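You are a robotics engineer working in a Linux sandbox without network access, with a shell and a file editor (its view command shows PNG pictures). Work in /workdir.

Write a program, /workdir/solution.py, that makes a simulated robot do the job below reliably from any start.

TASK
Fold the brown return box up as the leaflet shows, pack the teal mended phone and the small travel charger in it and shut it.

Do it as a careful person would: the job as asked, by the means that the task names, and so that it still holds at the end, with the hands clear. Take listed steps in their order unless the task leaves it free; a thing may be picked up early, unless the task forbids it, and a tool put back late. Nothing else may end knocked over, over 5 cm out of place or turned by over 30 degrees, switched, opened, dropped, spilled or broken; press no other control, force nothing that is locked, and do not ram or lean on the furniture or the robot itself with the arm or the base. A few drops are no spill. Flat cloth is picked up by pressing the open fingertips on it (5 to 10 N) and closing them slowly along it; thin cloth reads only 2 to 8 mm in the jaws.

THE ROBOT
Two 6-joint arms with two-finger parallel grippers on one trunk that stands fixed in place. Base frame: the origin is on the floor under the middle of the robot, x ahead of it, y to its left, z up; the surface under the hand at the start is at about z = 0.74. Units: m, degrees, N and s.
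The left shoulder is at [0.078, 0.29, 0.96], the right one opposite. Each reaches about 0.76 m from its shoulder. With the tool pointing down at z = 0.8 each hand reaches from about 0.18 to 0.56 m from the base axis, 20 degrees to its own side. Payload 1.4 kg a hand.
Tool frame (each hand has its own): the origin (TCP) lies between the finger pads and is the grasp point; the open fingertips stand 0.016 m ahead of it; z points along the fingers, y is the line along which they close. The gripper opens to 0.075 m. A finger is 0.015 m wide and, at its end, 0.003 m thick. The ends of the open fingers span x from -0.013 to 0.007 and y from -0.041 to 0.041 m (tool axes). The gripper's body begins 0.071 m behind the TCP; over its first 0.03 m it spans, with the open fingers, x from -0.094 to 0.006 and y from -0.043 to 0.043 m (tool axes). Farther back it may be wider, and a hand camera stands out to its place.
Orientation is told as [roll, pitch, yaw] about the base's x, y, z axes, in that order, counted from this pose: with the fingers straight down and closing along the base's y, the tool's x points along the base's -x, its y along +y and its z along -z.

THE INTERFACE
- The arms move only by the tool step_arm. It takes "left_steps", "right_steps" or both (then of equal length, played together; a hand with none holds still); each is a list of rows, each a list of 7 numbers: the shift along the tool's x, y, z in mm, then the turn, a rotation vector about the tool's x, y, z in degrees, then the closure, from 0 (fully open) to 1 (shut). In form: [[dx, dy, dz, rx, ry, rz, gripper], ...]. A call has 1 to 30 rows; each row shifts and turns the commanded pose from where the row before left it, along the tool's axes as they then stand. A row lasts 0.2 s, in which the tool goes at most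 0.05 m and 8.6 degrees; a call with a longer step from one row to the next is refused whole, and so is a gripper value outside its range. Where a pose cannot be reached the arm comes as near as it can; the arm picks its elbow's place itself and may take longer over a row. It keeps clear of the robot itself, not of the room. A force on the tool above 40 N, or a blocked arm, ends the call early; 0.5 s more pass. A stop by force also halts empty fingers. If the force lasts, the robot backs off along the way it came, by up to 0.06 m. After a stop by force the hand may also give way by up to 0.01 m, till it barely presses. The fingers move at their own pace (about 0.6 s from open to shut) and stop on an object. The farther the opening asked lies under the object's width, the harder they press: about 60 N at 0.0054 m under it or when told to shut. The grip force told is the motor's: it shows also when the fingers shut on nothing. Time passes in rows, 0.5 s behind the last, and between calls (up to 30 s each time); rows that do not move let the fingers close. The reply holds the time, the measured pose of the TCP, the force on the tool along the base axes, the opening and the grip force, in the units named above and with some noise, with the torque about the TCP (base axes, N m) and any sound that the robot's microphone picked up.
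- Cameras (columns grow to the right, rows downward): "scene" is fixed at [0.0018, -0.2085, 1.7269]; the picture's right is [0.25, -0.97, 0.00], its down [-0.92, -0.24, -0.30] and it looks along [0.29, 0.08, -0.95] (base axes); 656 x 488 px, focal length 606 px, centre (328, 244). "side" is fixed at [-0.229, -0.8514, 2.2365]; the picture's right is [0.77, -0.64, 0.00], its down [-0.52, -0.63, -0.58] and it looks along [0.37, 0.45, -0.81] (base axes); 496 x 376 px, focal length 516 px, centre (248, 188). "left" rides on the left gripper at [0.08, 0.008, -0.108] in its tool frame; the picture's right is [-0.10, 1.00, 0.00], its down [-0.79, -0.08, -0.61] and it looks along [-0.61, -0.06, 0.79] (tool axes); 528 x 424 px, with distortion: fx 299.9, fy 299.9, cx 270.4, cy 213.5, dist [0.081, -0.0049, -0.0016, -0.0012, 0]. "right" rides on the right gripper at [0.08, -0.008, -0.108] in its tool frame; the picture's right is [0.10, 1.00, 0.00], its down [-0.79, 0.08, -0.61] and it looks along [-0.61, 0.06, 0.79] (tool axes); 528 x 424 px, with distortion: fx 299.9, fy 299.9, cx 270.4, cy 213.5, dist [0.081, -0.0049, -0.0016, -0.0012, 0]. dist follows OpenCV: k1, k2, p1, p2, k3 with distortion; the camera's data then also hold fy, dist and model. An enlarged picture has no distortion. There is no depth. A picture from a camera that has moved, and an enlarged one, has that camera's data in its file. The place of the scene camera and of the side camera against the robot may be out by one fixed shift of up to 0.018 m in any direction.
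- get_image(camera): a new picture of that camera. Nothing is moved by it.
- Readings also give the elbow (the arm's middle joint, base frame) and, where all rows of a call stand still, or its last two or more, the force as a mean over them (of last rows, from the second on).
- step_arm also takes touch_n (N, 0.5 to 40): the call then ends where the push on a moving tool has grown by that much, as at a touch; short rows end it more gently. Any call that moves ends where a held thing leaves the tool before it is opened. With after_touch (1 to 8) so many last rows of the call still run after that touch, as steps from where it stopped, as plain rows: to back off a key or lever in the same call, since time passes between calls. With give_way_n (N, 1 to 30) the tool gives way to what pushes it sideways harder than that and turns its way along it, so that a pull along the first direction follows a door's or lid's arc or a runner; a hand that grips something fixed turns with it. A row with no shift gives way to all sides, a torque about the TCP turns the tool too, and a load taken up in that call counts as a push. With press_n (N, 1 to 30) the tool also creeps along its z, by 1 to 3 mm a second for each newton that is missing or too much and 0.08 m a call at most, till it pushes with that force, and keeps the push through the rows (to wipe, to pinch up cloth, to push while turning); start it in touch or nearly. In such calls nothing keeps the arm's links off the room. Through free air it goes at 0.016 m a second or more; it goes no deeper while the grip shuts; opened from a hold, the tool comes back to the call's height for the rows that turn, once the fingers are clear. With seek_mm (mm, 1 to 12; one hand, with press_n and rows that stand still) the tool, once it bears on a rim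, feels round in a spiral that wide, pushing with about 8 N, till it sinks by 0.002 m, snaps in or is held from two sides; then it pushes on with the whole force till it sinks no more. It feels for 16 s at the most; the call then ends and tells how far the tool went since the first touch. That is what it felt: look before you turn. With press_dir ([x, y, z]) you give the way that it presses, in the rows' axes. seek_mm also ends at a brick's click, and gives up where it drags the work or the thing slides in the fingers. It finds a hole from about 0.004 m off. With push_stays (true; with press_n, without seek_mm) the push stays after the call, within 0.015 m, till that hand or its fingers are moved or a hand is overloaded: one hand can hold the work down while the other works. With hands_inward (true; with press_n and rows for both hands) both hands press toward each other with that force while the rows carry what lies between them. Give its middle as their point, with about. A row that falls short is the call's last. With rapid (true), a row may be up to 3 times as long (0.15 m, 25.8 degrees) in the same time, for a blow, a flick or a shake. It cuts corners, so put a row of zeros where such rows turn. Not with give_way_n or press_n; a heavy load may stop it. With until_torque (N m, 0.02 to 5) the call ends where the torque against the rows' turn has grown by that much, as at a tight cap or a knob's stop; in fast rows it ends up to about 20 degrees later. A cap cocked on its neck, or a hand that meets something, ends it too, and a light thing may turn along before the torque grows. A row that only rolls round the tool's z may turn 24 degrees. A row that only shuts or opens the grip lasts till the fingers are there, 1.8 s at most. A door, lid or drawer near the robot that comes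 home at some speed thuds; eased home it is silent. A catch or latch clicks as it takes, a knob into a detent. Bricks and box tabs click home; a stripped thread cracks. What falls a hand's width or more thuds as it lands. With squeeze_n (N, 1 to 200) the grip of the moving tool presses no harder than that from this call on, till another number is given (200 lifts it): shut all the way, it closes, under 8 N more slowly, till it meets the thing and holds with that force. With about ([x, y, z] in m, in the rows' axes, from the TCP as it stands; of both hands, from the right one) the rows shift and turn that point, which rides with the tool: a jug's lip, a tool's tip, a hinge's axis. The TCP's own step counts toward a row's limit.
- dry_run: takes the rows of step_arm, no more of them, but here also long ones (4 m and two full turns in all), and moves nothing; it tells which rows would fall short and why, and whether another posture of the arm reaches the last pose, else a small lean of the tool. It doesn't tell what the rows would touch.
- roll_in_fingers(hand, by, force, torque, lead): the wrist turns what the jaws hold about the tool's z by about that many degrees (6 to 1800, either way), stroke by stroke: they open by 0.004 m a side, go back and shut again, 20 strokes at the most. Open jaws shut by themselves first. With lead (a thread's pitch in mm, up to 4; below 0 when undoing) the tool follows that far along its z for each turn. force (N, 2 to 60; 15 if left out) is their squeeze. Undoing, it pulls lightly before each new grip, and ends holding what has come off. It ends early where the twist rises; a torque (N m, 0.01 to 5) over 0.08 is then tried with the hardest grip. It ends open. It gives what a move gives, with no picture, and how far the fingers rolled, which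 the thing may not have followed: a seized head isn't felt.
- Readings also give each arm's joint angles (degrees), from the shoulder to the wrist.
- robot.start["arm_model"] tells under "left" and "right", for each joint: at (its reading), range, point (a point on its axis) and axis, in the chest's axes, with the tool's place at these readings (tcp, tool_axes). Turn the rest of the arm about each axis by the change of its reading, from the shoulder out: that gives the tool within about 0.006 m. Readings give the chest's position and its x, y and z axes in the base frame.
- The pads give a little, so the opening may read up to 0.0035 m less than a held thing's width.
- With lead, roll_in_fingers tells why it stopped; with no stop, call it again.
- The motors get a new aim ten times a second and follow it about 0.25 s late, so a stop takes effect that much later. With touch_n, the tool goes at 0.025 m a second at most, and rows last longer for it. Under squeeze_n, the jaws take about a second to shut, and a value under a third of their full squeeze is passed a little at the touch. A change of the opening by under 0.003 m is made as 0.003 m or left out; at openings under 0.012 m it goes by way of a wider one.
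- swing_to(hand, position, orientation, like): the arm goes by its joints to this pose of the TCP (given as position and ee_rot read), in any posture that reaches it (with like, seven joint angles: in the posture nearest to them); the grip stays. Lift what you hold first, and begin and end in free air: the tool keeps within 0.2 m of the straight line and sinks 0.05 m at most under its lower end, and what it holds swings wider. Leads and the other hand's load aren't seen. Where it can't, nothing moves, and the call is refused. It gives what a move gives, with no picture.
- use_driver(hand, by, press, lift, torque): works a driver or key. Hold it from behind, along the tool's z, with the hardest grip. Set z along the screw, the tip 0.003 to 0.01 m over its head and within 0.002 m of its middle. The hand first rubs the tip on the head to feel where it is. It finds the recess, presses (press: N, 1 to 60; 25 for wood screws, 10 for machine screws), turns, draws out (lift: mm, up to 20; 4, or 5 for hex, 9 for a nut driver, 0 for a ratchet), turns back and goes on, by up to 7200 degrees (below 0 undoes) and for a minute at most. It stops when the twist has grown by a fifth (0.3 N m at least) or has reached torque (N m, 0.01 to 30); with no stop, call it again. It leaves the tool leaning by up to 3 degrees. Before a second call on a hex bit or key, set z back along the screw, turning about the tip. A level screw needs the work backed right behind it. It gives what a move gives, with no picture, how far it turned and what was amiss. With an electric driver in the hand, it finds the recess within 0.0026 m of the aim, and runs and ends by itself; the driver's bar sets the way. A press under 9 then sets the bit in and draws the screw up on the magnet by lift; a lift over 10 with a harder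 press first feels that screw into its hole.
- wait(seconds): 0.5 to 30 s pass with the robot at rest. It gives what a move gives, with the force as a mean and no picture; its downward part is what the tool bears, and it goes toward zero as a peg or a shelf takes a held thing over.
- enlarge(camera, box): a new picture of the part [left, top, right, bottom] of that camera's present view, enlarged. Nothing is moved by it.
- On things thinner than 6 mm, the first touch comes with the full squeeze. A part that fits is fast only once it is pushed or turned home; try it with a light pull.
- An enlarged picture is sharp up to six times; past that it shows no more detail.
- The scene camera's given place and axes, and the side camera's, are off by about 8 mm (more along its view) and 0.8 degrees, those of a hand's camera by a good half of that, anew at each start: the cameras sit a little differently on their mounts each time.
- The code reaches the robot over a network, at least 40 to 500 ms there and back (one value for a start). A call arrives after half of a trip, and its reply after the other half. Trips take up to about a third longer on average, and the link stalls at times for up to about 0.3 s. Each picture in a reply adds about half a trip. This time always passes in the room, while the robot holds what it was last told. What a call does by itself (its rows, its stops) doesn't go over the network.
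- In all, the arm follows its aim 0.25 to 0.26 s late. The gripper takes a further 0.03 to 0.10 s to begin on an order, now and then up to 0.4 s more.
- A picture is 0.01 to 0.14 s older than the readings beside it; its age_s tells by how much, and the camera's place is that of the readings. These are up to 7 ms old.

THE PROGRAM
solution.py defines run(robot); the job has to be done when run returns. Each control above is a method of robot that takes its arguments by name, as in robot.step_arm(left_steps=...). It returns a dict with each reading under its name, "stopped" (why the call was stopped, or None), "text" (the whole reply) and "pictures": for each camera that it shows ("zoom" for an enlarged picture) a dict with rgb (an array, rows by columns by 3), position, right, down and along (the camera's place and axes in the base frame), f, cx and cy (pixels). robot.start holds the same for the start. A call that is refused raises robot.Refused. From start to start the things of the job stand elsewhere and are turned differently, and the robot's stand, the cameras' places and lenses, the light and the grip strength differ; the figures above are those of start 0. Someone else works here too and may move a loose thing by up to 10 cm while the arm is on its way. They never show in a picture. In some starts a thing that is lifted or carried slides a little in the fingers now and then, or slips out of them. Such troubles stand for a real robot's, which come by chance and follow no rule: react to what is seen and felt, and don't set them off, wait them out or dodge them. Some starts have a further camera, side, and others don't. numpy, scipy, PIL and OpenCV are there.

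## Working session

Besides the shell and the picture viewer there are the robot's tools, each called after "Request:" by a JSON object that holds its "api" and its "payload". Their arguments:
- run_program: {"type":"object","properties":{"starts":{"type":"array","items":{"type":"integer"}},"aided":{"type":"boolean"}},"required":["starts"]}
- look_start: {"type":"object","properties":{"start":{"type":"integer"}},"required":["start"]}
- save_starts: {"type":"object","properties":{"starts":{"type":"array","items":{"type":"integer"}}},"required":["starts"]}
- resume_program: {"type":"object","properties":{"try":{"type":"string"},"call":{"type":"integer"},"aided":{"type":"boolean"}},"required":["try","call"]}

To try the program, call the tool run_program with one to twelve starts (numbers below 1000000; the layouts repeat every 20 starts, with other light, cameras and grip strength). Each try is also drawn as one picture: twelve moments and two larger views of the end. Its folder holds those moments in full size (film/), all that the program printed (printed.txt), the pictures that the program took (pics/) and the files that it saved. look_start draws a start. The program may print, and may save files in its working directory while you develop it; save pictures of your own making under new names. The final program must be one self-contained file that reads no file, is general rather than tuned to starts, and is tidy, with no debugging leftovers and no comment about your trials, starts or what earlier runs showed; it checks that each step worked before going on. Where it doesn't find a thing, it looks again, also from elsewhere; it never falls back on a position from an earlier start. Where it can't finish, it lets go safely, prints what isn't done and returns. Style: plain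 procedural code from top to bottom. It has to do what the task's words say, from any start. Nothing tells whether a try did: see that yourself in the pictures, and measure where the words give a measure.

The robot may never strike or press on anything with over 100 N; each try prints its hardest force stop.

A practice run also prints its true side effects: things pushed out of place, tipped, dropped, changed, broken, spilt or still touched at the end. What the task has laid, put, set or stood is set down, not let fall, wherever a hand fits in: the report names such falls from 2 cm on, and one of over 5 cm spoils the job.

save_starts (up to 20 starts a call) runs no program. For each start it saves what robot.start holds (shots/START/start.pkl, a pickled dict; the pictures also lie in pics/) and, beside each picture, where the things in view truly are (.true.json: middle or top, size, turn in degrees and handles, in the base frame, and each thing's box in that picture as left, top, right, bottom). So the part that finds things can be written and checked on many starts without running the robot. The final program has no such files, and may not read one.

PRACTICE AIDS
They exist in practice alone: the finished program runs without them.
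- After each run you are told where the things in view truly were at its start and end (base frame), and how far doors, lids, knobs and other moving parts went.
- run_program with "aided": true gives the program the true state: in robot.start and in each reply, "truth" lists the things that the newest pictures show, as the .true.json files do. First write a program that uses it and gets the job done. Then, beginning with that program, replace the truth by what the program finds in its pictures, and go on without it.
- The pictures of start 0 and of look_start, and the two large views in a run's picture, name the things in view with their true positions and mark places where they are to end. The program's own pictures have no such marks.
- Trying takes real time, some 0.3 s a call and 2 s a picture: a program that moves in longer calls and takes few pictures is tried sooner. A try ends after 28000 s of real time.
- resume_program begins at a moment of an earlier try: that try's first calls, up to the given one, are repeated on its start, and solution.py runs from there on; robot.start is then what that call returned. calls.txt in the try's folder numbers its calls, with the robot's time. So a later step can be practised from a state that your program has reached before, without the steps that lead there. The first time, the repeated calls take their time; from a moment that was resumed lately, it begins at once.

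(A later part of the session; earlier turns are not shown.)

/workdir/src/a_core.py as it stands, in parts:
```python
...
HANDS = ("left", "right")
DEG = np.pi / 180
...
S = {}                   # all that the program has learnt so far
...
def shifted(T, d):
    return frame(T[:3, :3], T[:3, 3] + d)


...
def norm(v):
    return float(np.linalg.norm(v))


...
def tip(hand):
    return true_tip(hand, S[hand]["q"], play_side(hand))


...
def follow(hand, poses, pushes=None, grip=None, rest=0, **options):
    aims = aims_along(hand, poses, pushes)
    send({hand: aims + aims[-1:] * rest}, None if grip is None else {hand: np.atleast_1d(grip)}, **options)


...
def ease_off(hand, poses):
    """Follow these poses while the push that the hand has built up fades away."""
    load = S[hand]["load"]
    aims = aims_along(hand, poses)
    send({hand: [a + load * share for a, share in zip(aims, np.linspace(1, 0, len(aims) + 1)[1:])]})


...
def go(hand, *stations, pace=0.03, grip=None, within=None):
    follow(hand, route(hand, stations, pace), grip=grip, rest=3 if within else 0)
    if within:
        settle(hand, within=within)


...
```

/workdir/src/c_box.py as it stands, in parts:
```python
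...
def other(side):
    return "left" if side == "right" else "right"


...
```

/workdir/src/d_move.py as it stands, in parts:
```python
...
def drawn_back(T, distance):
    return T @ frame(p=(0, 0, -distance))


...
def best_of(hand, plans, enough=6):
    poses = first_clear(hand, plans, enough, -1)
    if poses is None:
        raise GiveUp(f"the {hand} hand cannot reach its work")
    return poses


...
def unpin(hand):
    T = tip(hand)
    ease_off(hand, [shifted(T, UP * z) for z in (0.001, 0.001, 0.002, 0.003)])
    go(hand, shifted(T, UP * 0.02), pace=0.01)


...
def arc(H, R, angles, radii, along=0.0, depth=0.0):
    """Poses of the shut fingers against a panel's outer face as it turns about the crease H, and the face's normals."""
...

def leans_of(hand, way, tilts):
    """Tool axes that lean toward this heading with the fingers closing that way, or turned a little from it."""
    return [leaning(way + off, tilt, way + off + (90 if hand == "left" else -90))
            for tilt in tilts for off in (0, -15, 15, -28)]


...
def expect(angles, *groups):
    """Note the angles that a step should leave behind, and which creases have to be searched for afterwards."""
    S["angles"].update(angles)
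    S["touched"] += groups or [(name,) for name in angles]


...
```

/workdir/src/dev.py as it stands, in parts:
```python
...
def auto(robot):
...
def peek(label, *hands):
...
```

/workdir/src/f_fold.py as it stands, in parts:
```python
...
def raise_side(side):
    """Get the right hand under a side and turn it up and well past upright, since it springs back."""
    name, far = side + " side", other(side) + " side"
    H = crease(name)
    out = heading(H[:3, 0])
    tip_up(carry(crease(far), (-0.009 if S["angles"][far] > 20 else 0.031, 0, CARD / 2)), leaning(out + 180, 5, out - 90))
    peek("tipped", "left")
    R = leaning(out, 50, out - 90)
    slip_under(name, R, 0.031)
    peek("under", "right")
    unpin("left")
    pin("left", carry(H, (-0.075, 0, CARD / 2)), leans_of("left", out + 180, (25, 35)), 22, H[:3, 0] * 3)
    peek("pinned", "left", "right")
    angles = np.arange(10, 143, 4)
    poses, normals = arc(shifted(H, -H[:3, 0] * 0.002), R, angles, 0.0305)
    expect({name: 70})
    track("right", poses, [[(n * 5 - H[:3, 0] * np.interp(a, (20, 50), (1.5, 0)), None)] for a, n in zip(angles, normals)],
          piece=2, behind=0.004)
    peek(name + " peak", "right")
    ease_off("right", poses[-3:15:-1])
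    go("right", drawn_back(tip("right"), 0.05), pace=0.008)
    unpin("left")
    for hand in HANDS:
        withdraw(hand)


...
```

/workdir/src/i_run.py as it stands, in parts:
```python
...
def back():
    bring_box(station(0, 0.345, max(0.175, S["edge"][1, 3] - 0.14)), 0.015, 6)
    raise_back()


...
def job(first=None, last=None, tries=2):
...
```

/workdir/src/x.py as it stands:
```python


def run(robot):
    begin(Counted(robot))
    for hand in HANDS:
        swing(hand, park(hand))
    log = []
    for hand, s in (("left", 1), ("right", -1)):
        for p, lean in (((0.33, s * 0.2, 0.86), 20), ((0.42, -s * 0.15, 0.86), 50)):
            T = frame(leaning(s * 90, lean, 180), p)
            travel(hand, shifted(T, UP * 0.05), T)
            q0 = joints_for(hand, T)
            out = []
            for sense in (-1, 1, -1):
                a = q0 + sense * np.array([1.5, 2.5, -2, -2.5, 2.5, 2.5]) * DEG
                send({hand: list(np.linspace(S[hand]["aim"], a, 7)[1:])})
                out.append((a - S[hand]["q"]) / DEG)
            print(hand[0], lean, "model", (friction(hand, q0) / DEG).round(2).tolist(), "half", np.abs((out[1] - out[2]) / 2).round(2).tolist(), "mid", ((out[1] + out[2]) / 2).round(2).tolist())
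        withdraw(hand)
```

```bash
cd /workdir && cat src/g_lid.py src/h_things.py src/i_run.py
```

```text
def tray_lifted(angle):
    """The move that turns the tray up about the back crease."""
    return crease("back") @ frame(ry(angle * DEG)) @ inv(crease("back"))


def take_front(height, lift=0):
    """Take the finished front wall between the right hand's fingers, in a way that lets them lift it by this angle."""
    holds = (S["box"] @ frame(leaning(180, aside, 180), (along, -0.0581, height)) for along in (0, 0.03, -0.03) for aside in (15, 25, 35, 0))
    hold, _ = best_of("right", ([hold, tray_lifted(lift) @ hold] for hold in holds), 10)
    come_to("right", hold, closure(0.026))
    set_grip("right", 1.0, rows=5, squeeze_n=30)
    return hold


def release_front():
    ease_off("right", [tip("right")] * 2)
    set_grip("right", closure(0.022), squeeze_n=200)
    withdraw("right")


def raise_back():
    """Break the back crease by lifting the tray while the back wall is pinned, then swing that wall upright with the lid on it."""
    hold = take_front(0.02, 12)
    H = crease("back")
    out = heading(H[:3, 0])
    expect({"back": 38}, ("back", "lid"))
    pin("left", spot(22, 75, 1.4), leans_of("left", out, (50, 45)), 22)
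    lifts = [tray_lifted(angle) @ hold for angle in np.linspace(0, 25, 12)]
    track("right", lifts, [[(UP * min(i, 2), None)] for i in range(len(lifts))], most=4)
    peek("broken", "left", "right")
    ease_off("right", lifts[::-1])
    unpin("left")
    follow("right", lifts[:1] * 3, [[(-UP * 4, None)]] * 3)
    peek("unpinned", "left", "right")
    angles, radii = np.r_[np.arange(2, 105, 3), 104], np.r_[np.linspace(0.172, 0.14, 20), [0.14] * 16]
    start, *poses = best_of("left", ([touching(R, carry(H, (0.205, 0, 0.001)), -UP)] + arc(H, R, angles, radii)[0]
                                     for R in leans_of("left", out, (52, 45))))
    come_to("left", start, 1.0)
    go("left", poses[0], pace=0.008)
    follow("left", poses[1:], rest=2)
    peek("back up", "left", "right")
    follow("left", poses[:11:-1])
    go("left", drawn_back(tip("left"), 0.06))
    release_front()
    withdraw("left")


def crease_flat(name, folder, along, radius, turns, peak=178):
    """Rock the box onto its lid, so that a wing or the flap comes down on one hand's fingertips, and fold that flat."""
    pinner, sense = other(folder), -SIDES[folder]
    H = crease(name, angles={**S["angles"], "back": 0, "lid": 0})
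    along *= np.sign(H[:3, 1] @ S["box"][:3, 1])
    angles = np.linspace(40, peak, 24)
    out = heading(H[:3, 0])

    def plan(R):
        under = touching(R, carry(H, (radius - 0.011, along, -CARD / 2)), -UP)
        return [shifted(drawn_back(under, 0.03), H[:3, 0] * 0.01), under] + arc(H, R, angles, radius, along)[0]

    start, under, *poses = best_of(folder, (plan(leaning(out + off, 50, out + off + sense * camera)) for off in turns for camera in (90, 65)))
    normals = arc(H, np.eye(3), angles, radius)[1]
    come_to(folder, start, 1.0, 0.14, 0.004)
    go(folder, under, pace=0.012, within=0.0015)

    def rocking(R):
        panels = [crease("back") @ frame(ry(-angle * DEG)) for angle in np.linspace(S["angles"]["back"] + 14, 0, 16)]
        return [touching(R, carry(P, (0.094, 0, CARD / 2)), -P[:3, 2]) for P in panels]

    rock = best_of(pinner, map(rocking, leans_of(pinner, out + 180, (30, 38))))
    come_to(pinner, rock[0], 1.0, 0.14)
    forces = np.r_[np.zeros(len(rock) - 3), np.linspace(1, 20, 8)]
    try:
        follow(pinner, rock + rock[-1:] * 5, [[(-UP * f + H[:3, 0] * min(f, 2), None)] for f in forces], rest=2)
        peek("rocked", folder, pinner)
        slid = H[:3, 0] * ((tip(pinner) - rock[-1])[:3, 3] @ H[:3, 0] - (0 if name == "flap" else 0.003))
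        poses = [shifted(T, slid) for T in poses]
        expect({name: 0.55 * peak}, ("back", "lid"), (name,))
        track(folder, poses, [[(n * 4, None)] for n in normals], piece=2, behind=0.004)
        peek(name + " peak", folder)
        ease_off(folder, poses[-3:5:-1])
        go(folder, drawn_back(tip(folder), 0.06), pace=0.01)
        unpin(pinner)
        follow(pinner, rock[-5::-1])
        for hand in (pinner, folder):
            withdraw(hand)
    finally:
        clear_hands()
        rock_back()


def rock_back():
    """The box may stay on its lid: nudge the tray's front down. A box that lies level is not touched."""
    hinge = S["box"] @ frame(p=(0, 0.0616, 0))
    way = [carry(hinge @ frame(rx(-tilt * DEG)), (0, -0.126, 0.016)) for tilt in np.linspace(58, 24, 9)]
    way += [way[-1] - S["box"][:3, 1] * out for out in (0.008, 0.016, 0.024, 0.032)]
    hand = "right" if S["box"][1, 3] < 0.05 or abs(yaw_of(S["box"])) < 45 * DEG else "left"
    home = heading(ARM_FOOT[hand] - way[-1])
    poses = best_of(hand, ([frame(leaning(home, tilt, home), point) for point in way] for tilt in (0, 10, 20, 30)))
    come_to(hand, poses[0], 1.0, 0.16, 0.004)
    peek("rock1", hand)
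    follow(hand, poses[1:], rest=1)
    peek("rock2", hand)
    withdraw(hand)


def on_corner(back, lid, lean, width, depth):
    """The left hand's pose astride the lid's front corner, with its rear fingertip this far down the lid's outer face."""
    P = placed("lid", angles={"back": back, "lid": lid})
    rear = heading(S["box"][:3, 1])
    R = leaning(rear, lean, rear + 90) @ ry(-np.interp(lean, (-30, 50), (22, 10)) * DEG)
    return frame(R, carry(P, (0.01, 0.215 - depth, -CARD / 2 - 0.0005)) - R[:, 1] * np.sign(R[:, 1] @ S["box"][:3, 1]) * width / 2)


def lid_way(keys, counts):
    """Each key holds the back wall's and the lid's crease angles, the hand's lean, its opening and depth (mm), and its push."""
    rows = np.vstack([keys[:1]] + [np.linspace(a, b, n + 1)[1:] for a, b, n in zip(keys, keys[1:], counts)])
    return ([on_corner(*row[:3], *row[3:5] / 1000) for row in rows], [[(in_section(row[5:]), None)] for row in rows],
            [closure(row[3] / 1000) for row in rows])


def lid_station():
    edge = S["edge"][1, 3]
    return lying(0.35, max(min(edge - 0.07, 0.11), edge - 0.215), -6 * DEG)


def shut_lid():
    """Swing the lid over with the left hand astride its corner; the front finger bends the flap in behind the front wall."""
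    take_front(0.026)
    poses, pushes, grips = lid_way([(30, 3, 52, 50, 14, 0, 0), (42, 5, 52, 50, 14, 0, 0), (70, 8, 52, 46, 14, -1.3, 0.5),
                                    (86, 10, 50, 40, 18, -2, -1), (89, 17, 42, 35, 22, -1.5, -3)], (3, 7, 5, 4))
    come_to("left", drawn_back(poses[0], 0.03), closure(0.05), 0.16)
    expect({"back": 88, "lid": 92, "flap": 86}, ("back", "lid"))
    track("left", poses, pushes, grips=grips, most=3)
    release_front()
    poses, pushes, grips = lid_way([(89, 17, 42, 35, 22, -1.5, -3), (89, 40, 0, 35, 22, -1, -2.5), (89, 58, -19, 22, 22, 0, -2.5),
                                    (88, 80, -38, 22, 22, 0.5, -2.5), (88, 84, -25, 32, 22, 0, -3), (88, 87, -5, 32, 22, 0, -5),
                                    (90, 90, 10, 32, 22, -1, -8), (90, 90, 10, 32, 22, -1, -14)], (9, 6, 6, 3, 3, 3, 3))
    track("left", poses[1:], pushes[1:], grips=grips[1:], most=3)
    T = tip("left")
    ease_off("left", [shifted(T, UP * z) for z in (0.001, 0.001, 0.002, 0.003)])
    go("left", shifted(T, UP * 0.03), pace=0.006)
    peek("let go", "left")
    withdraw("left")


# ---------------------------------------------------------------- the phone and the charger

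SIZES = {"phone": np.array([0.112, 0.046, 0.017]), "charger": np.array([0.045, 0.032, 0.023])}     # the charger without its prongs
BERTHS = {"phone": 0.0225, "charger": -0.025}       # where each lies in the box, toward the lid from its middle
BITES = {"phone": 0.004, "charger": 0.012}           # how high above their undersides the fingertips take them


def blobs(name, picture):
    """Patches on the table that look like the thing, as (misfit, pose on the board)."""
    rgb = np.log(cv2.GaussianBlur(picture["rgb"].astype(np.float32), (0, 0), 0.7) + 6)
    image = rgb[..., 1] - rgb[..., 0] if name == "phone" else rgb.min(2)
    image[picture["hidden"]] = np.nan
    size = SIZES[name]
    xs, ys = np.arange(0.1, 0.8, 0.001), np.arange(-0.55, 0.5, 0.001)
    view = from_above(picture, image, xs, ys, BOARD_Z + 0.7 * size[2])
    if not np.isfinite(view).any():
        return
    if name == "phone":
        levels, tidying = np.nanpercentile(view, 80) + np.array([0.035, 0.06, 0.1, 0.17, 0.3]), cv2.MORPH_CLOSE
    else:
        levels, tidying = np.arange(3.9, 5.5, 0.12), cv2.MORPH_OPEN
    for level in levels:
        mask = cv2.morphologyEx(np.uint8(view > level), tidying, np.ones((9, 9), np.uint8))
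        for contour in cv2.findContours(mask, cv2.RETR_LIST, cv2.CHAIN_APPROX_SIMPLE)[0]:
            (column, row), sides, angle = cv2.minAreaRect(contour)
            off = np.abs(np.sort(sides)[::-1] - size[:2] * 1000 - 2)
            filled = cv2.contourArea(cv2.convexHull(contour) if name == "phone" else contour) / (sides[0] * sides[1] + 1)
            if off.max() < 16 and filled > 0.75 and cv2.contourArea(contour, True) < 0:
                yaw = (90 - angle if sides[0] > sides[1] else -angle) * DEG
                pose = frame(rz(yaw), (xs[0] + row / 1000, ys[0] + column / 1000, BOARD_Z))
                ring = sample(view, cv2.boxPoints(((column, row), (sides[0] + 18, sides[1] + 18), angle))[None])
                core = sample(view, cv2.boxPoints(((column, row), (sides[0] - 14, sides[1] - 14), angle))[None])
                contrast = np.nanmin(core) - np.nanmax(ring) if name == "charger" and np.isfinite(ring).any() else 1
                yield off.sum() / 20 + 3 * (1 - filled) - min(contrast, 1), pose


def find_thing(name, picture):
    found = sorted(blobs(name, picture), key=lambda pair: pair[0])
    if name == "charger" and "phone" in S:
        found = [pair for pair in found if (np.abs(inv(S["phone"]) @ pair[1])[:2, 3] > SIZES["phone"][:2] / 2).any()]
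    S["dbg"] = found
    if found and found[0][0] < 0.45:
        pose = found[0][1]
        return shifted(pose, UP * CARD * (np.abs(inv(S["box"]) @ pose)[:2, 3] < (0.08, 0.06)).all())


def locate(name):
    """Look for a thing with the scene camera, and from above with the right hand where that fails."""
    for x, y in ((0.42, -0.17), (0.38, 0.1)):
        pose = find_thing(name, look_closely(corners((-260, 260), (-240, 240), (0,)) + (x, y, BOARD_Z)))
        if pose is not None:
            return pose
    for x, y in ((0.32, -0.25), (0.48, -0.25), (0.46, -0.05), (0.32, 0.0)):
        travel("right", viewpoint("right", np.array([x, y, BOARD_Z]), leaning(180, 10, 180), 0.34), grip=0.0)
        pose = find_thing(name, look("right"))
        if pose is not None:
            return pose
    raise GiveUp(f"the {name} is not to be seen")


def berth(name):
    return S["box"] @ frame(p=(0, BERTHS[name], CARD / 2))


def is_packed(name):
    off = inv(berth(name)) @ S[name]
    return (np.abs(off[:2, 3]) < (0.013, 0.007)).all() and abs(off[1, 0]) < np.sin(12 * DEG)


def carrying_plans(name):
    """Ways to take a thing across its width and set it in its berth: over it, on it, before the box, over the berth, in it."""
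    for tilt in (0, 12, -10, 24, 33):
        for ends in ((0, 0), (180, 0), (0, 180), (180, 180)):
            hold = frame(leaning(0, tilt, 0), (0, 0, BITES[name] + 0.005 * abs(np.sin(tilt * DEG))))
            take, put = (T @ frame(rz(end * DEG)) @ hold for T, end in zip((S[name], berth(name)), ends))
            before = shifted(put, S["box"][:3, 1] * (-0.075 - SIZES[name][1] / 2 - BERTHS[name]))
            yield [shifted(take, UP * 0.075), take, shifted(before, UP * 0.028), shifted(put, UP * 0.047), put]


def fetching_plans(name):
    """Askew holds on a thing that lies too near or too far: over it, on it, and drawn toward the middle of the arm's reach."""
    pull = unit(np.r_[(0.41, -0.2) - S[name][:2, 3], 0]) * 0.06
    for twist, roll, tilt, end in itertools.product((0, 18, -18), (0, 11, -11), (0, 15, -12, 30, -22, 42), (0, 180)):
        height = max(BITES[name], 0.002 + 0.033 * abs(np.sin(roll * DEG))) + 0.005 * abs(np.sin(tilt * DEG))
        hold = S[name] @ frame(rz((end + twist) * DEG) @ rx(roll * DEG) @ leaning(0, tilt, 0), (0, 0, height))
        yield [shifted(hold, UP * 0.06), hold, shifted(hold, pull)]


def take(name, plans):
    """Close in on a thing, watching it through the hand camera, and grip it; returns the rest of the way."""
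    width = SIZES[name][1]
    for height in (0.06, 0.03) * 3:
        plan = best_of("right", plans(name), 8)
        over = shifted(plan[1], UP * height)
        if height > 0.05:
            come_to("right", over, 0.0, 0.1, 0.004)
        else:
            travel("right", over)
        last, picture = S[name], look("right")
        keep(f"{S['robot'].n}_{name}", picture)
        S[name] = find_thing(name, picture)
        if S[name] is None:
            raise GiveUp(f"the {name} is gone")
        if norm((S[name] - last)[:3, 3]) > 0.004: print(name, height, (S[name] - last)[:3, 3] * 1000, round(S["dbg"][0][0], 2))
        if height < 0.05 and norm((S[name] - last)[:2, 3]) < 0.01:
            break
    plan = best_of("right", plans(name), 8)
    travel("right", shifted(plan[1], UP * 0.025), grip=closure(width + 0.02))
    go("right", plan[1], pace=0.01, within=0.002)
    set_grip("right", 1.0, rows=6, squeeze_n=35)
    if not 0.6 * width < S["right"]["width"] < width + (0.004 if plans is carrying_plans else 0.012):
        set_grip("right", 0.0, squeeze_n=200)
        raise GiveUp(f"the {name} is not in the fingers")
    return plan[2:]


def set_down(T):
    follow("right", [shifted(T, UP * z) for z in (0.003, 0.001, 0, 0)], [[(-UP * f, None)] for f in (0, 1, 2, 2)], rest=2)
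    peek("down", "right")
    set_grip("right", closure(S["right"]["width"] + 0.006), squeeze_n=200)
    go("right", drawn_back(tip("right"), 0.05), pace=0.01)
    withdraw("right")


def pack(name):
    S[name] = locate(name)
    for _ in range(3):
        if first_clear("right", carrying_plans(name), 8, 2) is None:
            end, = take(name, fetching_plans)
            go("right", shifted(tip("right"), UP * 0.005), shifted(end, UP * 0.005), pace=0.012)
            set_down(end)
            S[name] = locate(name)
        else:
            break
    before, over, put = take(name, carrying_plans)
    go("right", shifted(tip("right"), UP * 0.03), pace=0.012)
    travel("right", before)
    go("right", frame(before[:3, :3], (*before[:2, 3], over[2, 3])), pace=0.012, within=0.0015)
    peek("held", "right")
    go("right", over, pace=0.012, within=0.0015)
    go("right", shifted(put, UP * 0.005), pace=0.01, within=0.0015)
    set_down(put)


# ---------------------------------------------------------------- the job

def bent(name, least):
    return lambda: S["angles"][name] >= least


def first_side():
    side = "right" if yaw_of(S["box"]) < 0 else "left"
    goal = side_station(side)
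    until("lay the blank by the board's edge", lambda: is_by_edge(goal), lambda: drag_by_slot(goal), 4)
    raise_side(side)


def is_by_edge(goal):
    off = inv(goal) @ S["box"]
    return abs(off[0, 3]) < 0.018 and abs(off[1, 3]) < 0.035 and abs(yaw_of(off)) < 10 * DEG


def second_side():
    side = min(SIDES, key=lambda side: S["angles"][side + " side"])
    bring_box(side_station(side))
    raise_side(side)


def front_station():
    return station(0, 0.385, max(0.072, S["edge"][1, 3] - 0.17))


def ears():
    bring_box(front_station(), 0.02, 8)
    fold_ears()


def front():
    bring_box(front_station(), 0.015, 5)
    fold_front()


def back():
    bring_box(station(0, 0.345, max(0.175, S["edge"][1, 3] - 0.14)), 0.015, 6)
    raise_back()


def flap():
    bring_box(station(0, 0.345, max(0.18, S["edge"][1, 3] - 0.14)), 0.02, 10)
    crease_flat("flap", "left", 0, 0.023, (0, -12, -24), 138)


def wing(side):
    bring_box(lying(0.46, min(S["edge"][1, 3] - 0.13, 0.14), 90 * DEG), 0.014, 5)
    crease_flat(side + " wing", other(side), 0.006, 0.022, (0, -4 * SIDES[side]), 174)


def packing(name):
    bring_box(lid_station(), 0.02, 8)
    pack(name)
    S[name] = locate(name)


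def lid():
    bring_box(lid_station(), 0.02, 8)
    shut_lid()


STEPS = [
    ("first", lambda: max(S["angles"]["left side"], S["angles"]["right side"]) > 52, first_side),
    ("second", lambda: min(S["angles"]["left side"], S["angles"]["right side"]) > 52, second_side),
    ("ears", lambda: not open_ears(), ears),
    ("front", bent("front", 84), front),
    ("back", bent("back", 25), back),
    ("flap", bent("flap", 48), flap),
    ("left wing", bent("left wing", 78), lambda: wing("left")),
    ("right wing", bent("right wing", 78), lambda: wing("right")),
    ("phone", lambda: "phone" in S and is_packed("phone"), lambda: packing("phone")),
    ("charger", lambda: "charger" in S and is_packed("charger"), lambda: packing("charger")),
    ("lid", bent("lid", 80), lid)]


def job(first=None, last=None, tries=2):
    names = [s[0] for s in STEPS]
    try:
        for what, done, step in STEPS[names.index(first) if first else 0:names.index(last) + 1 if last else None]:
            until(what, done, step, tries if what != "front" else 1)
            ckpt(what.replace(" ", "_"))
    except Unfinished as trouble:
        print("NOT DONE:", trouble)
```

```bash
cd /workdir && cat src/dev.py src/c_box.py src/c_fit.py src/e_cal.py src/full.py
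```

```text
# ---------------------------------------------------------------- development only
import pickle, time, os
np.set_printoptions(suppress=True, precision=1, linewidth=200)


class Counted:
    def __init__(self, robot, n=0):
        self.robot, self.n, self.start, self.Refused, self.last = robot, n, robot.start, robot.Refused, robot.start

    def __getattr__(self, name):
        def call(**kw):
            self.n += 1
            self.last = getattr(self.robot, name)(**kw)
            for l in self.last["text"].splitlines():
                if "heard" in l: print(">>", self.n, l[7:])
            return self.last
        return call


def ckpt(name):
    pickle.dump(({k: v for k, v in S.items() if k != "robot"}, S["robot"].n), open(f"ck_{name}.pkl", "wb"))
    open("ck.txt", "a").write(f"{name} {S['robot'].n}\n")


def restore(robot, path):
    state, n = pickle.load(open(path, "rb"))
    S.clear(); S.update(state); S["robot"] = Counted(robot, n)


def auto(robot):
    import glob
    for d in sorted(glob.glob("/workdir/runs/*_start*"), reverse=True)[:400]:
        if not os.path.exists(d + "/ck.txt") or not os.path.exists(d + "/calls.txt"): continue
        times = {l.split()[0]: float(l.split()[1]) for l in open(d + "/calls.txt") if l[0].isdigit()}
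        for name, n in [l.split() for l in open(d + "/ck.txt")][::-1]:
            if abs(times.get(n, -9) - robot.start["time_s"]) < 0.2:
                state, m = pickle.load(open(f"{d}/ck_{name}.pkl", "rb"))
                if m == int(n) and all(norm(np.subtract(state["reply"][h + "_position"], robot.start[h + "_position"])) < 0.008 for h in HANDS):
                    restore(robot, f"{d}/ck_{name}.pkl")
                    return name
    raise RuntimeError("no checkpoint")


def truth():
    return {t["name"].replace("brown return box", "").strip() or "box": t for t in S["robot"].last.get("truth", [])}


def tell(label="", *hands):
    t = truth()
    s = label
    for k, v in t.items():
        pass
    for h in hands:
        s += f" {h[0]}{np.int32(np.round(inbox_(tip(h)[:3, 3])))} w{S[h]['width'] * 1000:.0f} Fz{S['reply'][h + '_wrist_force'][2]:.0f}"
    if "box" in t: s += " " + box_off(t)
    s += " | " + ", ".join(f"{abbr(short(k))} {v['now']:.0f}" for k, v in sorted(t.items()) if "now" in v and abs(v["now"]) > 2.9 and not any(w in k for w in S.get("mute", ["back ear"])))
    snd = {k: v for k, v in S["reply"].items() if "sound" in k or "hear" in k}
    print(s, snd or "")


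def keep(name, picture):
    pickle.dump((picture, truth(), {k: S[k] for k in ("box", "angles", "gauge") if k in S}), open(f"p_{name}.pkl", "wb"))
    cv2.imwrite(f"p_{name}.png", picture["rgb"][..., ::-1])


def snap(name, r=0.15, c=None):
    c = S["box"][:3, 3] if c is None else c
    keep(name, look_closely(c + corners((-r * 700, r * 700), (-r * 700, r * 700), (0, 40))))


def short(k):
    return {"front wall": "front", "wall top": "top", "inner wall": "inner", "back wall": "back", "lid flap": "flap"}.get(k, k.replace("lid wing", "wing"))


def cheat(name="seen"):
    """Follow the box by the truth (aided runs only)."""
    p = look_closely(spot(0, 30) + corners((-190, 190), (-190, 190), (0, 40)))
    t = truth()
    if "box" in t:
        T = lying(*t["box"]["centre"][:2], t["box"]["yaw"] * DEG)
        if "gauge" not in S: S["gauge"] = S["box"] @ inv(T)
        S["box"] = S["gauge"] @ T
    for k, v in t.items():
        if "now" in v: S["angles"][short(k)] = v["now"]
    if name:
        keep(f"{S['robot'].n:04d}_" + name.replace(" ", "_"), p); tell(f"{S['robot'].n} {name}:")


def peek(label, *hands):
    if not any(w in label for w in S.get("peeks", [])): return
    p = look(hands[0])
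    t = truth()
    keep(f"{S['robot'].n}_" + label.replace(" ", "_"), p)
    tell(label, *hands)




def inbox_(p):
    return carry(inv(S["box"]), p) * 1000


def trace(hand, T):
    p = look(S["trace"] if S["trace"] in HANDS else hand)
    keep(f"{S['robot'].n}_tr", p)
    t = truth()
    print(f"w{S[hand]['width'] * 1000:.0f}", inbox_(tip(hand)[:3, 3]), inbox_(tip(hand)[:3, 3]) - inbox_(T[:3, 3]), "F", inbox_(np.array(S["reply"][hand + "_wrist_force"]) / 1000 + S["box"][:3, 3]),
          box_off(t), ", ".join(f"{short(k).replace('left ', 'L').replace('right ', 'R')} {v['now']:.0f}" for k, v in t.items() if "now" in v and abs(v["now"]) > 2.9 and any(w in k for w in S.get("watch", [""]))))


def model_force(hand):
    q = S[hand]["q"]; T = true_tip(hand, q)
    J = np.array([np.r_[(true_tip(hand, q + e * 1e-5) - T)[:3, 3], rotvec(true_tip(hand, q + e * 1e-5)[:3, :3] @ T[:3, :3].T)] for e in np.eye(6)]) / 1e-5
    return inbox_(np.linalg.solve(J, STIFFNESS * (S[hand]["aim"] - q))[:3] / 1000 + S["box"][:3, 3])


def extra():
    return [l for l in S["reply"]["text"].splitlines() if not l.startswith(("left", "right", "chest", "time"))]


def abbr(k):
    return k.replace("left ", "L").replace("right ", "R").replace(" ear", "E").replace("front", "fr").replace("back", "bk")


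def report(pictures, state, match, seen):
    t = truth()
    n = S["robot"].n
    line = f"{n} {str(S.get('what'))[:6]}" + f" m{match * 100:.0f}/{seen * 100:.0f}" * int(match < 0.96 or seen < 0.75) + f" {state['x']:.0f},{state['y']:.0f},{state['yaw']:.0f}"
    if "box" in t and "gauge" in S:
        T = S["gauge"] @ lying(*t["box"]["centre"][:2], t["box"]["yaw"] * DEG)
        e = np.array([state['x'] - T[0, 3] * 1000, state['y'] - T[1, 3] * 1000, wrap(state['yaw'] * DEG - yaw_of(T)) / DEG])
        if np.abs(e).max() > 1.6: line += f" ERR {e}"
        if t["box"]["tilt"]: line += f" TILT {t['box']['tilt']}"
    now = {short(k): v["now"] for k, v in t.items() if "now" in v}
    old = S.get("before", state)
    for k in CREASES:
        off = k in now and abs(now[k] - state[k]) > (7 if k not in S["caught"] else 12)
        if off or abs(state[k] - old[k]) > 6 and k not in S["caught"]:
            line += f" {abbr(k)} {state[k]:.0f}" + (f"({now[k]:.0f}{'!' * off})" if k in now else "")
    print(line)
    for i, p in enumerate(pictures):
        name = f"{n:04d}_{i}_" + re.sub(r"\W", "_", str(S.get("what")))[:12]
        p = {k: v for k, v in p.items() if k not in ("card", "flutes", "unsure")}
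        pickle.dump((p, t, dict({k: S[k] for k in ("box", "angles", "gauge", "touched", "caught", "before") if k in S}, state=state)), open(f"p_{name}.pkl", "wb"))
        cv2.imwrite(f"p_{name}.png", p["rgb"][..., ::-1])


def gauge():
    look_at_blank()
    t = truth()
    if "box" in t: S["gauge"] = S["box"] @ inv(lying(*t["box"]["centre"][:2], t["box"]["yaw"] * DEG))


def box_off(t):
    if "box" not in t or "gauge" not in S: return ""
    D = inv(S["box"]) @ S["gauge"] @ lying(*t["box"]["centre"][:2], t["box"]["yaw"] * DEG)
    return f"box{D[0, 3] * 1000:+.0f}{D[1, 3] * 1000:+.0f}{yaw_of(D) / DEG:+.0f}t{t['box']['tilt']}"


# ---------------------------------------------------------------- the folding box

# Each panel's parent, the middle of its crease (mm) and the way in which it lies from there.
CREASES = {"front": ("base", (0, -61.6), (0, -1)), "top": ("front", (0, -100.7), (0, -1)), "inner": ("top", (0, -107.7), (0, -1)),
           "back": ("base", (0, 61.6), (0, 1)), "lid": ("back", (0, 100.5), (0, 1)), "flap": ("lid", (0, 213.6), (0, 1))}
SIDES = {"left": -1, "right": 1}
for side, s in SIDES.items():
    CREASES[side + " side"] = ("base", (s * 81.5, 0), (s, 0))
    CREASES[side + " front ear"] = (side + " side", (s * 101.9, -58.1), (0, -1))
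    CREASES[side + " back ear"] = (side + " side", (s * 101.9, 58.1), (0, 1))
    CREASES[side + " wing"] = ("lid", (s * 77, 160), (s, 0))


def other(side):
    return "left" if side == "right" else "right"


def flat_crease(name):
    _, middle, way = CREASES[name]
    return frame(rz(np.arctan2(way[1], way[0])), (middle[0] / 1000, middle[1] / 1000, 0))


def placed(name, box=None, angles=None):
    """The move that takes a panel from the flat blank's axes to where it is in the room."""
    box, angles = S["box"] if box is None else box, S["angles"] if angles is None else angles
    if name == "base":
        return box
    return crease(name, box, angles) @ frame(ry(-angles[name] * DEG)) @ inv(flat_crease(name))


def crease(name, box=None, angles=None):
    """A crease's frame: x where its panel would lie unfolded, y along it, z toward the inside of the box."""
    return placed(CREASES[name][0], box, angles) @ flat_crease(name)


def spot(u, v, z=0.0):
    return carry(S["box"], np.array([u, v, z]) / 1000)


def heading(v):
    return np.arctan2(v[1], v[0]) / DEG


# ---------------------------------------------------------------- seeing the box as it is folded

def mirrored(half):
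    return half + [(-u, v) for u, v in half[::-1]]


PANELS = {"base": mirrored([(81.5, -61.6), (81.5, 61.6)]), "front": mirrored([(83.3, -100.7), (83.3, -61.6)]),
          "top": mirrored([(79, -107.7), (79, -100.7)]), "inner": mirrored([(60.5, -148.3), (75.8, -145.3), (78.7, -107.7)]),
          "back": mirrored([(82, 61.6), (82, 100.5)]), "lid": mirrored([(78.3, 100.5), (78.3, 213.6)]),
          "flap": mirrored([(72.3, 213.6), (60.5, 245.3)])}
for side, s in SIDES.items():
    for part, shape in {"side": [(81.5, -59), (121, -59), (121, 59), (81.5, 59)],
                        "front ear": [(84.8, -109.3), (109.3, -109.3), (119, -89.5), (119, -58.1), (84.8, -58.1)],
                        "back ear": [(85, 58.1), (119, 58.1), (119, 85), (109, 105), (85, 105)],
                        "wing": [(77, 107), (88.3, 111.3), (99, 123), (108.4, 141), (108.4, 195.5), (77, 208.5)]}.items():
        PANELS[f"{side} {part}"] = [(s * u, v) for u, v in shape[::s]]
CORNERS = np.array([shape + shape[-1:] * (6 - len(shape)) for shape in PANELS.values()]) / 1000
SLABS = np.concatenate([np.pad(CORNERS, ((0, 0), (0, 0), (0, 1)), constant_values=z) for z in (-CARD / 2, CARD / 2)], 1)
OUTWARD = (np.roll(CORNERS, -1, 1) - CORNERS)[..., ::-1] * (1, -1)
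HINGES = {name: (flat_crease(name), inv(flat_crease(name))) for name in CREASES}


def ribbon_samples():
    """Points on the cut edges that show the card's flutes, with their normals and their panels' numbers."""
    samples = [(i, point, normal) for i, name in enumerate(PANELS) if " " in name
               for point, normal in zip(*edge_samples(np.array(PANELS[name]) / 1000, 0.003, 0.015)) if normal[0] * np.sign(point[0]) > 0.8]
    owners, points, normals = map(np.array, zip(*samples))
    return owners, np.c_[points, 0 * owners], np.c_[normals, 0 * owners]


RIBBON_PANELS, RIBBON_POINTS, RIBBON_NORMALS = ribbon_samples()


def panel_moves(state):
    moves = {"base": lying(state["x"] / 1000, state["y"] / 1000, state["yaw"] * DEG)}
    for name, (parent, _, _) in CREASES.items():
        moves[name] = moves[parent] @ HINGES[name][0] @ frame(ry(-state[name] * DEG)) @ HINGES[name][1]
    return np.array([moves[name] for name in PANELS])


def slab_corners(moves):
    return SLABS @ moves[:, :3, :3].transpose(0, 2, 1) + moves[:, None, :3, 3]


def silhouette(picture, moves):
    mask = np.zeros(picture["rgb"].shape[:2], np.uint8)
    for spots in np.int32(np.clip(project(picture, slab_corners(moves)), -4000, 4000) * 16):
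        cv2.fillConvexPoly(mask, cv2.convexHull(spots), 1, shift=4)
    return mask


def ribbons(picture, moves):
    """Where the cut edges fall in the picture, and how squarely each shows; 0 where a panel hides it."""
    R, eye = moves[:, :3, :3], picture["pose"][:3, 3]
    X = np.einsum("nij,nj->ni", R[RIBBON_PANELS], RIBBON_POINTS) + moves[RIBBON_PANELS, :3, 3]
    facing = np.einsum("nij,nj->ni", R[RIBBON_PANELS], RIBBON_NORMALS) @ unit(eye - X[0])
    start, end = (X - moves[:, None, :3, 3]) @ R, (eye - moves[:, None, :3, 3]) @ R
    share = start[..., 2:] / (start[..., 2:] - end[..., 2:])
    hits = (start + share * (end - start))[..., :2]
    inside = (hits @ OUTWARD.transpose(0, 2, 1) <= (CORNERS * OUTWARD).sum(2)[:, None]).all(2)
    covered = (inside & (share[..., 0] > 1e-4) & (share[..., 0] < 1)).any(0)
    return project(picture, X), np.clip(1.6 * facing - 0.4, 0, 1) * ~covered


def read_card(picture):
    """Add to a picture its grain (mm per pixel), and how much each pixel looks like card and like a cut edge."""
    grain = 1000 * norm(picture["pose"][:3, 3] - S["box"][:3, 3]) / picture["f"]
    warm = warmth(picture)
    grey = np.percentile(warm[~picture["hidden"]], 25)
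    brown = np.percentile(warm[~picture["hidden"]], 97)
    card = np.clip((warm - (grey + 0.6 * (brown - grey))) / (0.15 * (brown - grey)), -1, 1)
    body = np.zeros(card.shape, np.uint8)
    for shape in BODY if "hand" not in picture else ():
        cv2.fillConvexPoly(body, cv2.convexHull(np.int32(np.clip(project(picture, shape), -9000, 9000))), 1)
    card = np.where((body > 0) & (card < 0), 0.3 * card, card) * ~picture["hidden"]
    light = cv2.GaussianBlur(np.log(picture["rgb"][..., 0].astype(np.float32) + 8), (0, 0), 0.55 / grain)
    slope_x, slope_y = (cv2.Sobel(light, -1, *order, scale=1 / (8 * grain)) for order in ((1, 0), (0, 1)))
    a, b, c = (cv2.GaussianBlur(part, (0, 0), 1.3 / grain) for part in (slope_x ** 2, slope_x * slope_y, slope_y ** 2))
    flutes = np.sqrt(np.maximum((a + c) / 2 - np.hypot((a - c) / 2, b), 0))
    flutes *= cv2.dilate(np.uint8(card > 0), np.ones((int(6 / grain) | 1,) * 2, np.uint8))
    flutes = np.minimum(flutes / max(np.percentile(flutes[flutes > 0], 98.5), 0.04), 1.3)
    picture.update(grain=grain, card=np.float32(card), flutes=np.float32(flutes), unsure=picture["hidden"] | (body > 0))
    return picture


def agreement(pictures, state):
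    """How well the box in this state explains the pictures, in square millimetres."""
    moves, total = panel_moves(state), 0.0
    for picture in pictures:
        mask = silhouette(picture, moves)
        spots, facing = ribbons(picture, moves)
        total += cv2.mean(picture["card"], mask)[0] * cv2.countNonZero(mask) * picture["grain"] ** 2
        total += 24 * facing @ np.nan_to_num(sample(picture["flutes"], spots[None])[0] - 0.25)
    return total


def shift_roughly(picture, state, turns):
    """The best place for the box's silhouette anywhere in the picture, turned by one of these angles."""
    step = max(1, round(3 / picture["grain"]))
    card = cv2.blur(picture["card"], (step, step))[::step, ::step]
    size = [2 * n for n in card.shape]
    spectrum, best = np.fft.rfft2(card, size), (-np.inf,)
    for turn in turns:
        mask = silhouette(picture, panel_moves({**state, "yaw": state["yaw"] + turn}))[::step, ::step]
        scores = np.fft.irfft2(spectrum * np.fft.rfft2(mask, size).conj(), size)
        best = max(best, (scores.max(), turn, np.unravel_index(scores.argmax(), size)))
    shift = step * ((np.array(best[2]) + card.shape) % size - card.shape)[::-1]
    middle = np.array([state["x"], state["y"], 1000 * BOARD_Z + 15]) / 1000
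    slopes = project(picture, middle + np.eye(3)[:2] / 1000) - project(picture, middle)
    dx, dy = np.linalg.solve(slopes.T, shift)
    return {**state, "x": state["x"] + dx, "y": state["y"] + dy, "yaw": state["yaw"] + best[1]}


def fit_state(pictures, state, groups):
    """Search each group of creases through all their angles, and polish the pose and all angles in smaller and smaller steps."""
    expected = dict(state)
    searched = {name for group in groups for name in group}
    free = [name for name in CREASES if name in searched or state[name] > 15 and name not in S["caught"]]

    def merit(state):
        return agreement(pictures, state) - sum(min(abs(state[name] - expected[name]), 20) * (1.5 if name in searched else 3) for name in free)

    def polish(state, steps):
        best = merit(state)
        for step in steps:
            for name in ["x", "y", "yaw"] + free:
                for sense in (1, -1):
                    while True:
                        trial = {**state, name: state[name] + sense * step * {"x": 1, "y": 1, "yaw": 0.5}.get(name, 2)}
                        score = merit(trial)
                        if score <= best or name in CREASES and not 0 <= trial[name] < 125:
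                            break
                        state, best = trial, score
        return state

    state = polish(state, (2, 1))
    for group in groups:
        grid = itertools.product(range(0, 116, 3 * len(group) + len(group) // 3 * 5), repeat=len(group))
        state = max([state] + [{**state, **dict(zip(group, angles))} for angles in grid], key=merit)
    return polish(state, (2, 1, 1, 0.5, 0.5, 0.25))


def outline_match(picture, state):
    """The share of the box's outline that has card just inside and none just outside, and the share that is in view."""
    mask = silhouette(picture, panel_moves(state))
    inside, outside = (cv2.distanceTransform(m, cv2.DIST_L2, 3) * picture["grain"] for m in (mask, 1 - mask))
    rim, ring = (inside > 2.5) & (inside < 5), (outside > 2) & (outside < 4.5)
    seen = ~picture["unsure"]
    wrong = (rim & seen & (picture["card"] < 0)).sum() + (ring & seen & (picture["card"] > 0)).sum()
    return 1 - 2 * wrong / (((rim | ring) & seen).sum() + 1), ((rim | ring) & seen).sum() / ((rim | ring).sum() + 1)


def box_state():
    return {**S["angles"], "x": S["box"][0, 3] * 1000, "y": S["box"][1, 3] * 1000, "yaw": yaw_of(S["box"]) / DEG}


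# ---------------------------------------------------------------- getting one's bearings

# Views of the blank for a hand camera: the hand's pitch, roll and turn (degrees), and the distance.
SURVEY = [(5, 0, 0, .36), (0, 0, 60, .3), (25, 25, 50, .26), (30, 0, 0, .2), (25, -25, -50, .26), (0, 0, -60, .28), (0, 0, 0, .22)]


def look_at_blank():
    return look_closely(carry(S["box"], np.c_[OUTLINE * 1.1, 0 * OUTLINE[:, 0]]))


def find_blank():
    for _ in range(3):
        S["scene"] = look("scene")
        _, S["box"] = search_blank(S["scene"])
        S["spells"].append(S["box"])
        if use_view(look_at_blank()):
            return calibrate()
        S["spells"].pop()
    raise Unfinished("the flat box is not to be seen")


def blank_has_stayed():
    fit = fit_blank(look_at_blank(), S["box"])
    if fit is None:
        return False
    moved = inv(S["scene_views"][-1]["seen"]) @ fit[0]
    shift = S["scene_views"][-1]["pose"][:3, :3] @ (fit[0] - S["scene_views"][-1]["seen"])[:3, 3]
    sight = unit(S["box"][:3, 3] - S["scene"]["pose"][:3, 3])
    return norm(np.cross(shift, sight)) < 0.002 and abs(yaw_of(moved)) < 1 * DEG


def survey(hand):
    middle = carry(S["box"], (0, 0.02, 0))
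    way = np.arctan2(*(middle - ARM_FOOT[hand])[1::-1])
    for i, (pitch, roll, turn, distance) in enumerate(SURVEY):
        turns = (rz(way) @ ry(-(pitch + more) * DEG) @ rx(roll * DEG) @ POINT_DOWN @ rz(turn * DEG) for more in range(0, 40, 5))
        T = next((T for T in (viewpoint(hand, middle, R, distance) for R in turns) if slack(hand, T) > 3), None)
        if T is not None:
            a, b = S[hand]["aim"], joints_for(hand, T)
            send({hand: list(np.linspace(a, b, int(np.abs(b - a).max() / (6 * DEG)) + 2)[1:]) + [b] * 2})
            if use_view(look(hand)) and len(S[hand]["views"]) == 1:
                calibrate()
    go(hand, shifted(tip(hand), UP * 0.08), park(hand))


def get_bearings():
    """Find the blank and the board's edge, and calibrate both arms on views of the blank."""
    S.update(spells=[], scene_views=[], errors=np.zeros(42), angles=dict.fromkeys(CREASES, 0.0), touched=[], caught=set())
    for hand in HANDS:
        swing(hand, park(hand))
    find_blank()
    for hand in HANDS:
        for _ in range(3):
            S[hand]["views"] = []
            survey(hand)
            if blank_has_stayed() and len(S[hand]["views"]) > 3:
                break
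            print("   again", hand, len(S[hand]["views"]))
            S[hand]["views"] = []
            find_blank()
        else:
            raise Unfinished(f"the {hand} hand's camera does not show the box")
    r = calibrate()
    S["calibrated"] = True
    S["edge"] = find_edge(S["scene"])
    print("cal", round(np.sqrt((r ** 2).mean()), 2), round(np.abs(r).max(), 1), [(len(S[h]["views"]), len(S[h]["apexes"])) for h in HANDS], "edge", S["edge"][1, 3].round(3), round(yaw_of(S["edge"]) / DEG))


def run(robot):
    begin(Counted(robot))
    get_bearings()
    gauge()
    ckpt("cal")
    S["peeks"] = ["blocked", "pushed"]
    S["mute"] = ["back ear", "inner", "flap", "lid"]
    job()
```

```bash
cd /workdir && cp -r src src_122 && python3 - <<'EOF'
import re
p='src/d_move.py'; s=open(p).read()
s=s.replace('''def leans_of(hand''','''def turn_panel(hand, H, R, radius, peak, along=0.0, force=3.5, stride=0.004):
    """Turn a panel with the shut fingers on its outer face, while the other hand pins the card. Each stride starts where
    the fingertips are and pushes square to the face; the push follows what the crease needs. Then let it spring back."""
    roots, normals = map(np.array, arc(H, R, np.arange(181), 0, along))
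    pinned, goal, log = tip(other(hand)), None, []
    for _ in range(60):
        creep = H[:3, 0] * ((tip(other(hand)) - pinned)[:3, 3] @ H[:3, 0])
        offsets = (tip(hand) - roots)[:, :3, 3] - creep
        angle = int(np.argmax(np.r_[(offsets * normals).sum(1)[:-1] < 0, True]))
        reach = offsets[angle] @ H[:3, :3] @ (np.cos(angle * DEG), 0, np.sin(angle * DEG))
        if goal is not None:
            force = max(force + np.clip(160 * reach * (goal - angle) * DEG, -2.5, 1.0), 1.0)
        log.append(f"{angle}/{reach * 1000:.0f}/{force:.1f}" + f"c{creep @ H[:3, 0] * 1000:.0f}" * int(norm(creep) > 0.0015))
        if angle >= peak - 1 or force > 14:
            break
        goal = angle + stride / radius / DEG
        ahead = np.array([(angle + goal) / 2, goal])
        poses, _ = arc(shifted(H, creep), R, np.minimum(ahead, peak + 2), reach + np.clip(radius - reach, -0.004, 0.004) * np.array([0.5, 1]), along)
        follow(hand, poses, [[(normals[int(np.clip(a, 25, 180))] * force, None)] for a in ahead])
    print("   ", " ".join(log))
    peek("peak", hand)
    ease_off(hand, arc(shifted(H, creep), R, np.linspace(angle - 6, min(angle, 0.5 * peak) - 8, 12), radius, along)[0])
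    go(hand, drawn_back(tip(hand), 0.055), pace=0.009)


def leans_of(hand''')
open(p,'w').write(s)
p='src/f_fold.py'; s=open(p).read()
a=s.index('    angles = np.arange(10, 143, 4)'); b=s.index('    unpin("left")\n    for hand in HANDS')
s=s[:a]+'''    expect({name: 70})
    turn_panel("right", H, R, 0.028, 143)
'''+s[b:]
open(p,'w').write(s)
p='src/g_lid.py'; s=open(p).read()
a=s.index('        poses = [shifted(T, slid) for T in poses]'); b=s.index('        unpin(pinner)')
s=s[:a]+'''        expect({name: 0.55 * peak}, ("back", "lid"), (name,))
        turn_panel(folder, shifted(H, slid), under[:3, :3], radius - 0.003, peak, along, stride=0.0035)
'''+s[b:]
s=s.replace("start, under, *poses = best_of(folder","start, under, *_ = best_of(folder").replace("    normals = arc(H, np.eye(3), angles, radius)[1]\n","")
open(p,'w').write(s)
open('src/x.py','w').write('''

def run(robot):
    at = auto(robot)
    S["peeks"] = ["blocked", "peak", "rocked"]
    S["mute"] = ["ear", "inner", "top"]
    if S["angles"]["front"] < 50:
        job("second", "second", 1)
    else:
        job("flap", "right wing", 1)
''')
EOF
./mk.sh
```

```text
(no output)
```

Request:
{"api": "resume_program", "payload": {"try": "115_start5", "call": 134, "aided": true}}

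```text
start 5: the program ran to its end; ended at 296 s after 72 calls; force stops 0; side effects: none; picture: runs/123_start5/film.png
truly, at the start (base frame, m): brown return box middle [0.481, 0.249, 0.747], turned 134.0 degrees; teal mended phone middle [0.525, -0.035, 0.754], turned 40.0 degrees; brown return box inside top [0.479, 0.248, 0.749], turned 134.0 degrees; small travel charger middle [0.305, -0.094, 0.757], turned -83.0 degrees; brown return box right side middle [0.41, 0.321, 0.747], turned to 0.0 degrees (shut 90.0, open 0.0); brown return box right back ear middle [0.352, 0.265, 0.747], turned to 0.0 degrees (shut 90.0, open 0.0); brown return box right front ear middle [0.469, 0.379, 0.747], turned to -0.0 degrees (shut 90.0, open 0.0); brown return box right lid wing middle [0.303, 0.202, 0.747], turned to 0.0 degrees (shut 90.0, open 0.0)
truly, at the end (base frame, m): brown return box middle [0.395, 0.301, 0.747], turned -89.0 degrees; teal mended phone middle [0.525, -0.035, 0.754], turned 40.0 degrees; brown return box inside top [0.396, 0.301, 0.749], turned -89.0 degrees; small travel charger middle [0.305, -0.094, 0.757], turned -83.0 degrees; brown return box left front ear middle [0.311, 0.388, 0.766], turned to -0.7 degrees (shut 90.0, open 0.0); brown return box left side middle [0.393, 0.389, 0.766], turned to 69.0 degrees (shut 90.0, open 0.0); brown return box inner wall middle [0.268, 0.298, 0.748], turned to 0.2 degrees (shut 90.0, open 0.0); brown return box wall top middle [0.291, 0.299, 0.748], turned to 0.4 degrees (shut 90.0, open 0.0); brown return box front wall middle [0.313, 0.299, 0.748], turned to 0.0 degrees (shut 90.0, open 0.0); brown return box left back ear middle [0.474, 0.391, 0.765], turned to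 -0.7 degrees (shut 90.0, open 0.0); brown return box right front ear middle [0.314, 0.202, 0.759], turned to 1.0 degrees (shut 90.0, open 0.0); brown return box back wall middle [0.476, 0.302, 0.747], turned to -0.0 degrees (shut 90.0, open 0.0); brown return box right side middle [0.397, 0.203, 0.759], turned to 36.5 degrees (shut 90.0, open 0.0); brown return box left lid wing middle [0.553, 0.395, 0.748], turned to 1.4 degrees (shut 90.0, open 0.0); brown return box right back ear middle [0.477, 0.205, 0.759], turned to 0.2 degrees (shut 90.0, open 0.0); brown return box lid middle [0.552, 0.304, 0.747], turned to 0.0 degrees (shut 90.0, open 0.0)
truly, parts that move: brown return box right side turns from 90 (shut) to 0 (open) degrees: 0 at the start, 0 to 92.4 on the way, 36.5 at the end; brown return box right back ear turns from 90 (shut) to 0 (open) degrees: 0 at the start, 0 to 0.2 on the way, 0.2 at the end; brown return box right front ear turns from 90 (shut) to 0 (open) degrees: -0 at the start, -0 to 1.1 on the way, 1 at the end; brown return box right lid wing turns from 90 (shut) to 0 (open) degrees: 0 at the start, 0 to 0.1 on the way, 0.1 at the end; brown return box left front ear turns from 90 (shut) to 0 (open) degrees: -0.7 at the start, -0.7 to -0.7 on the way, -0.7 at the end; brown return box left side turns from 90 (shut) to 0 (open) degrees: 69.5 at the start, 69 to 69.5 on the way, 69 at the end; brown return box inner wall turns from 90 (shut) to 0 (open) degrees: 0.2 at the start, 0.2 to 0.2 on the way, 0.2 at the end; brown return box wall top turns from 90 (shut) to 0 (open) degrees: 0.4 at the start, 0.4 to 0.4 on the way, 0.4 at the end
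STOP stopped in row 4 (right hand): the arm was blocked (hand on something  [-0.2, 1.7, 3.7] [-0.2, -1.0, 1.1]
Could not second this time: stopped in row 4 (right hand): the arm was blocked (hand on something outside); the commanded pose is now the measured one
206 second 385,306,-88 Rside 37(36)
NOT DONE: could not second
```

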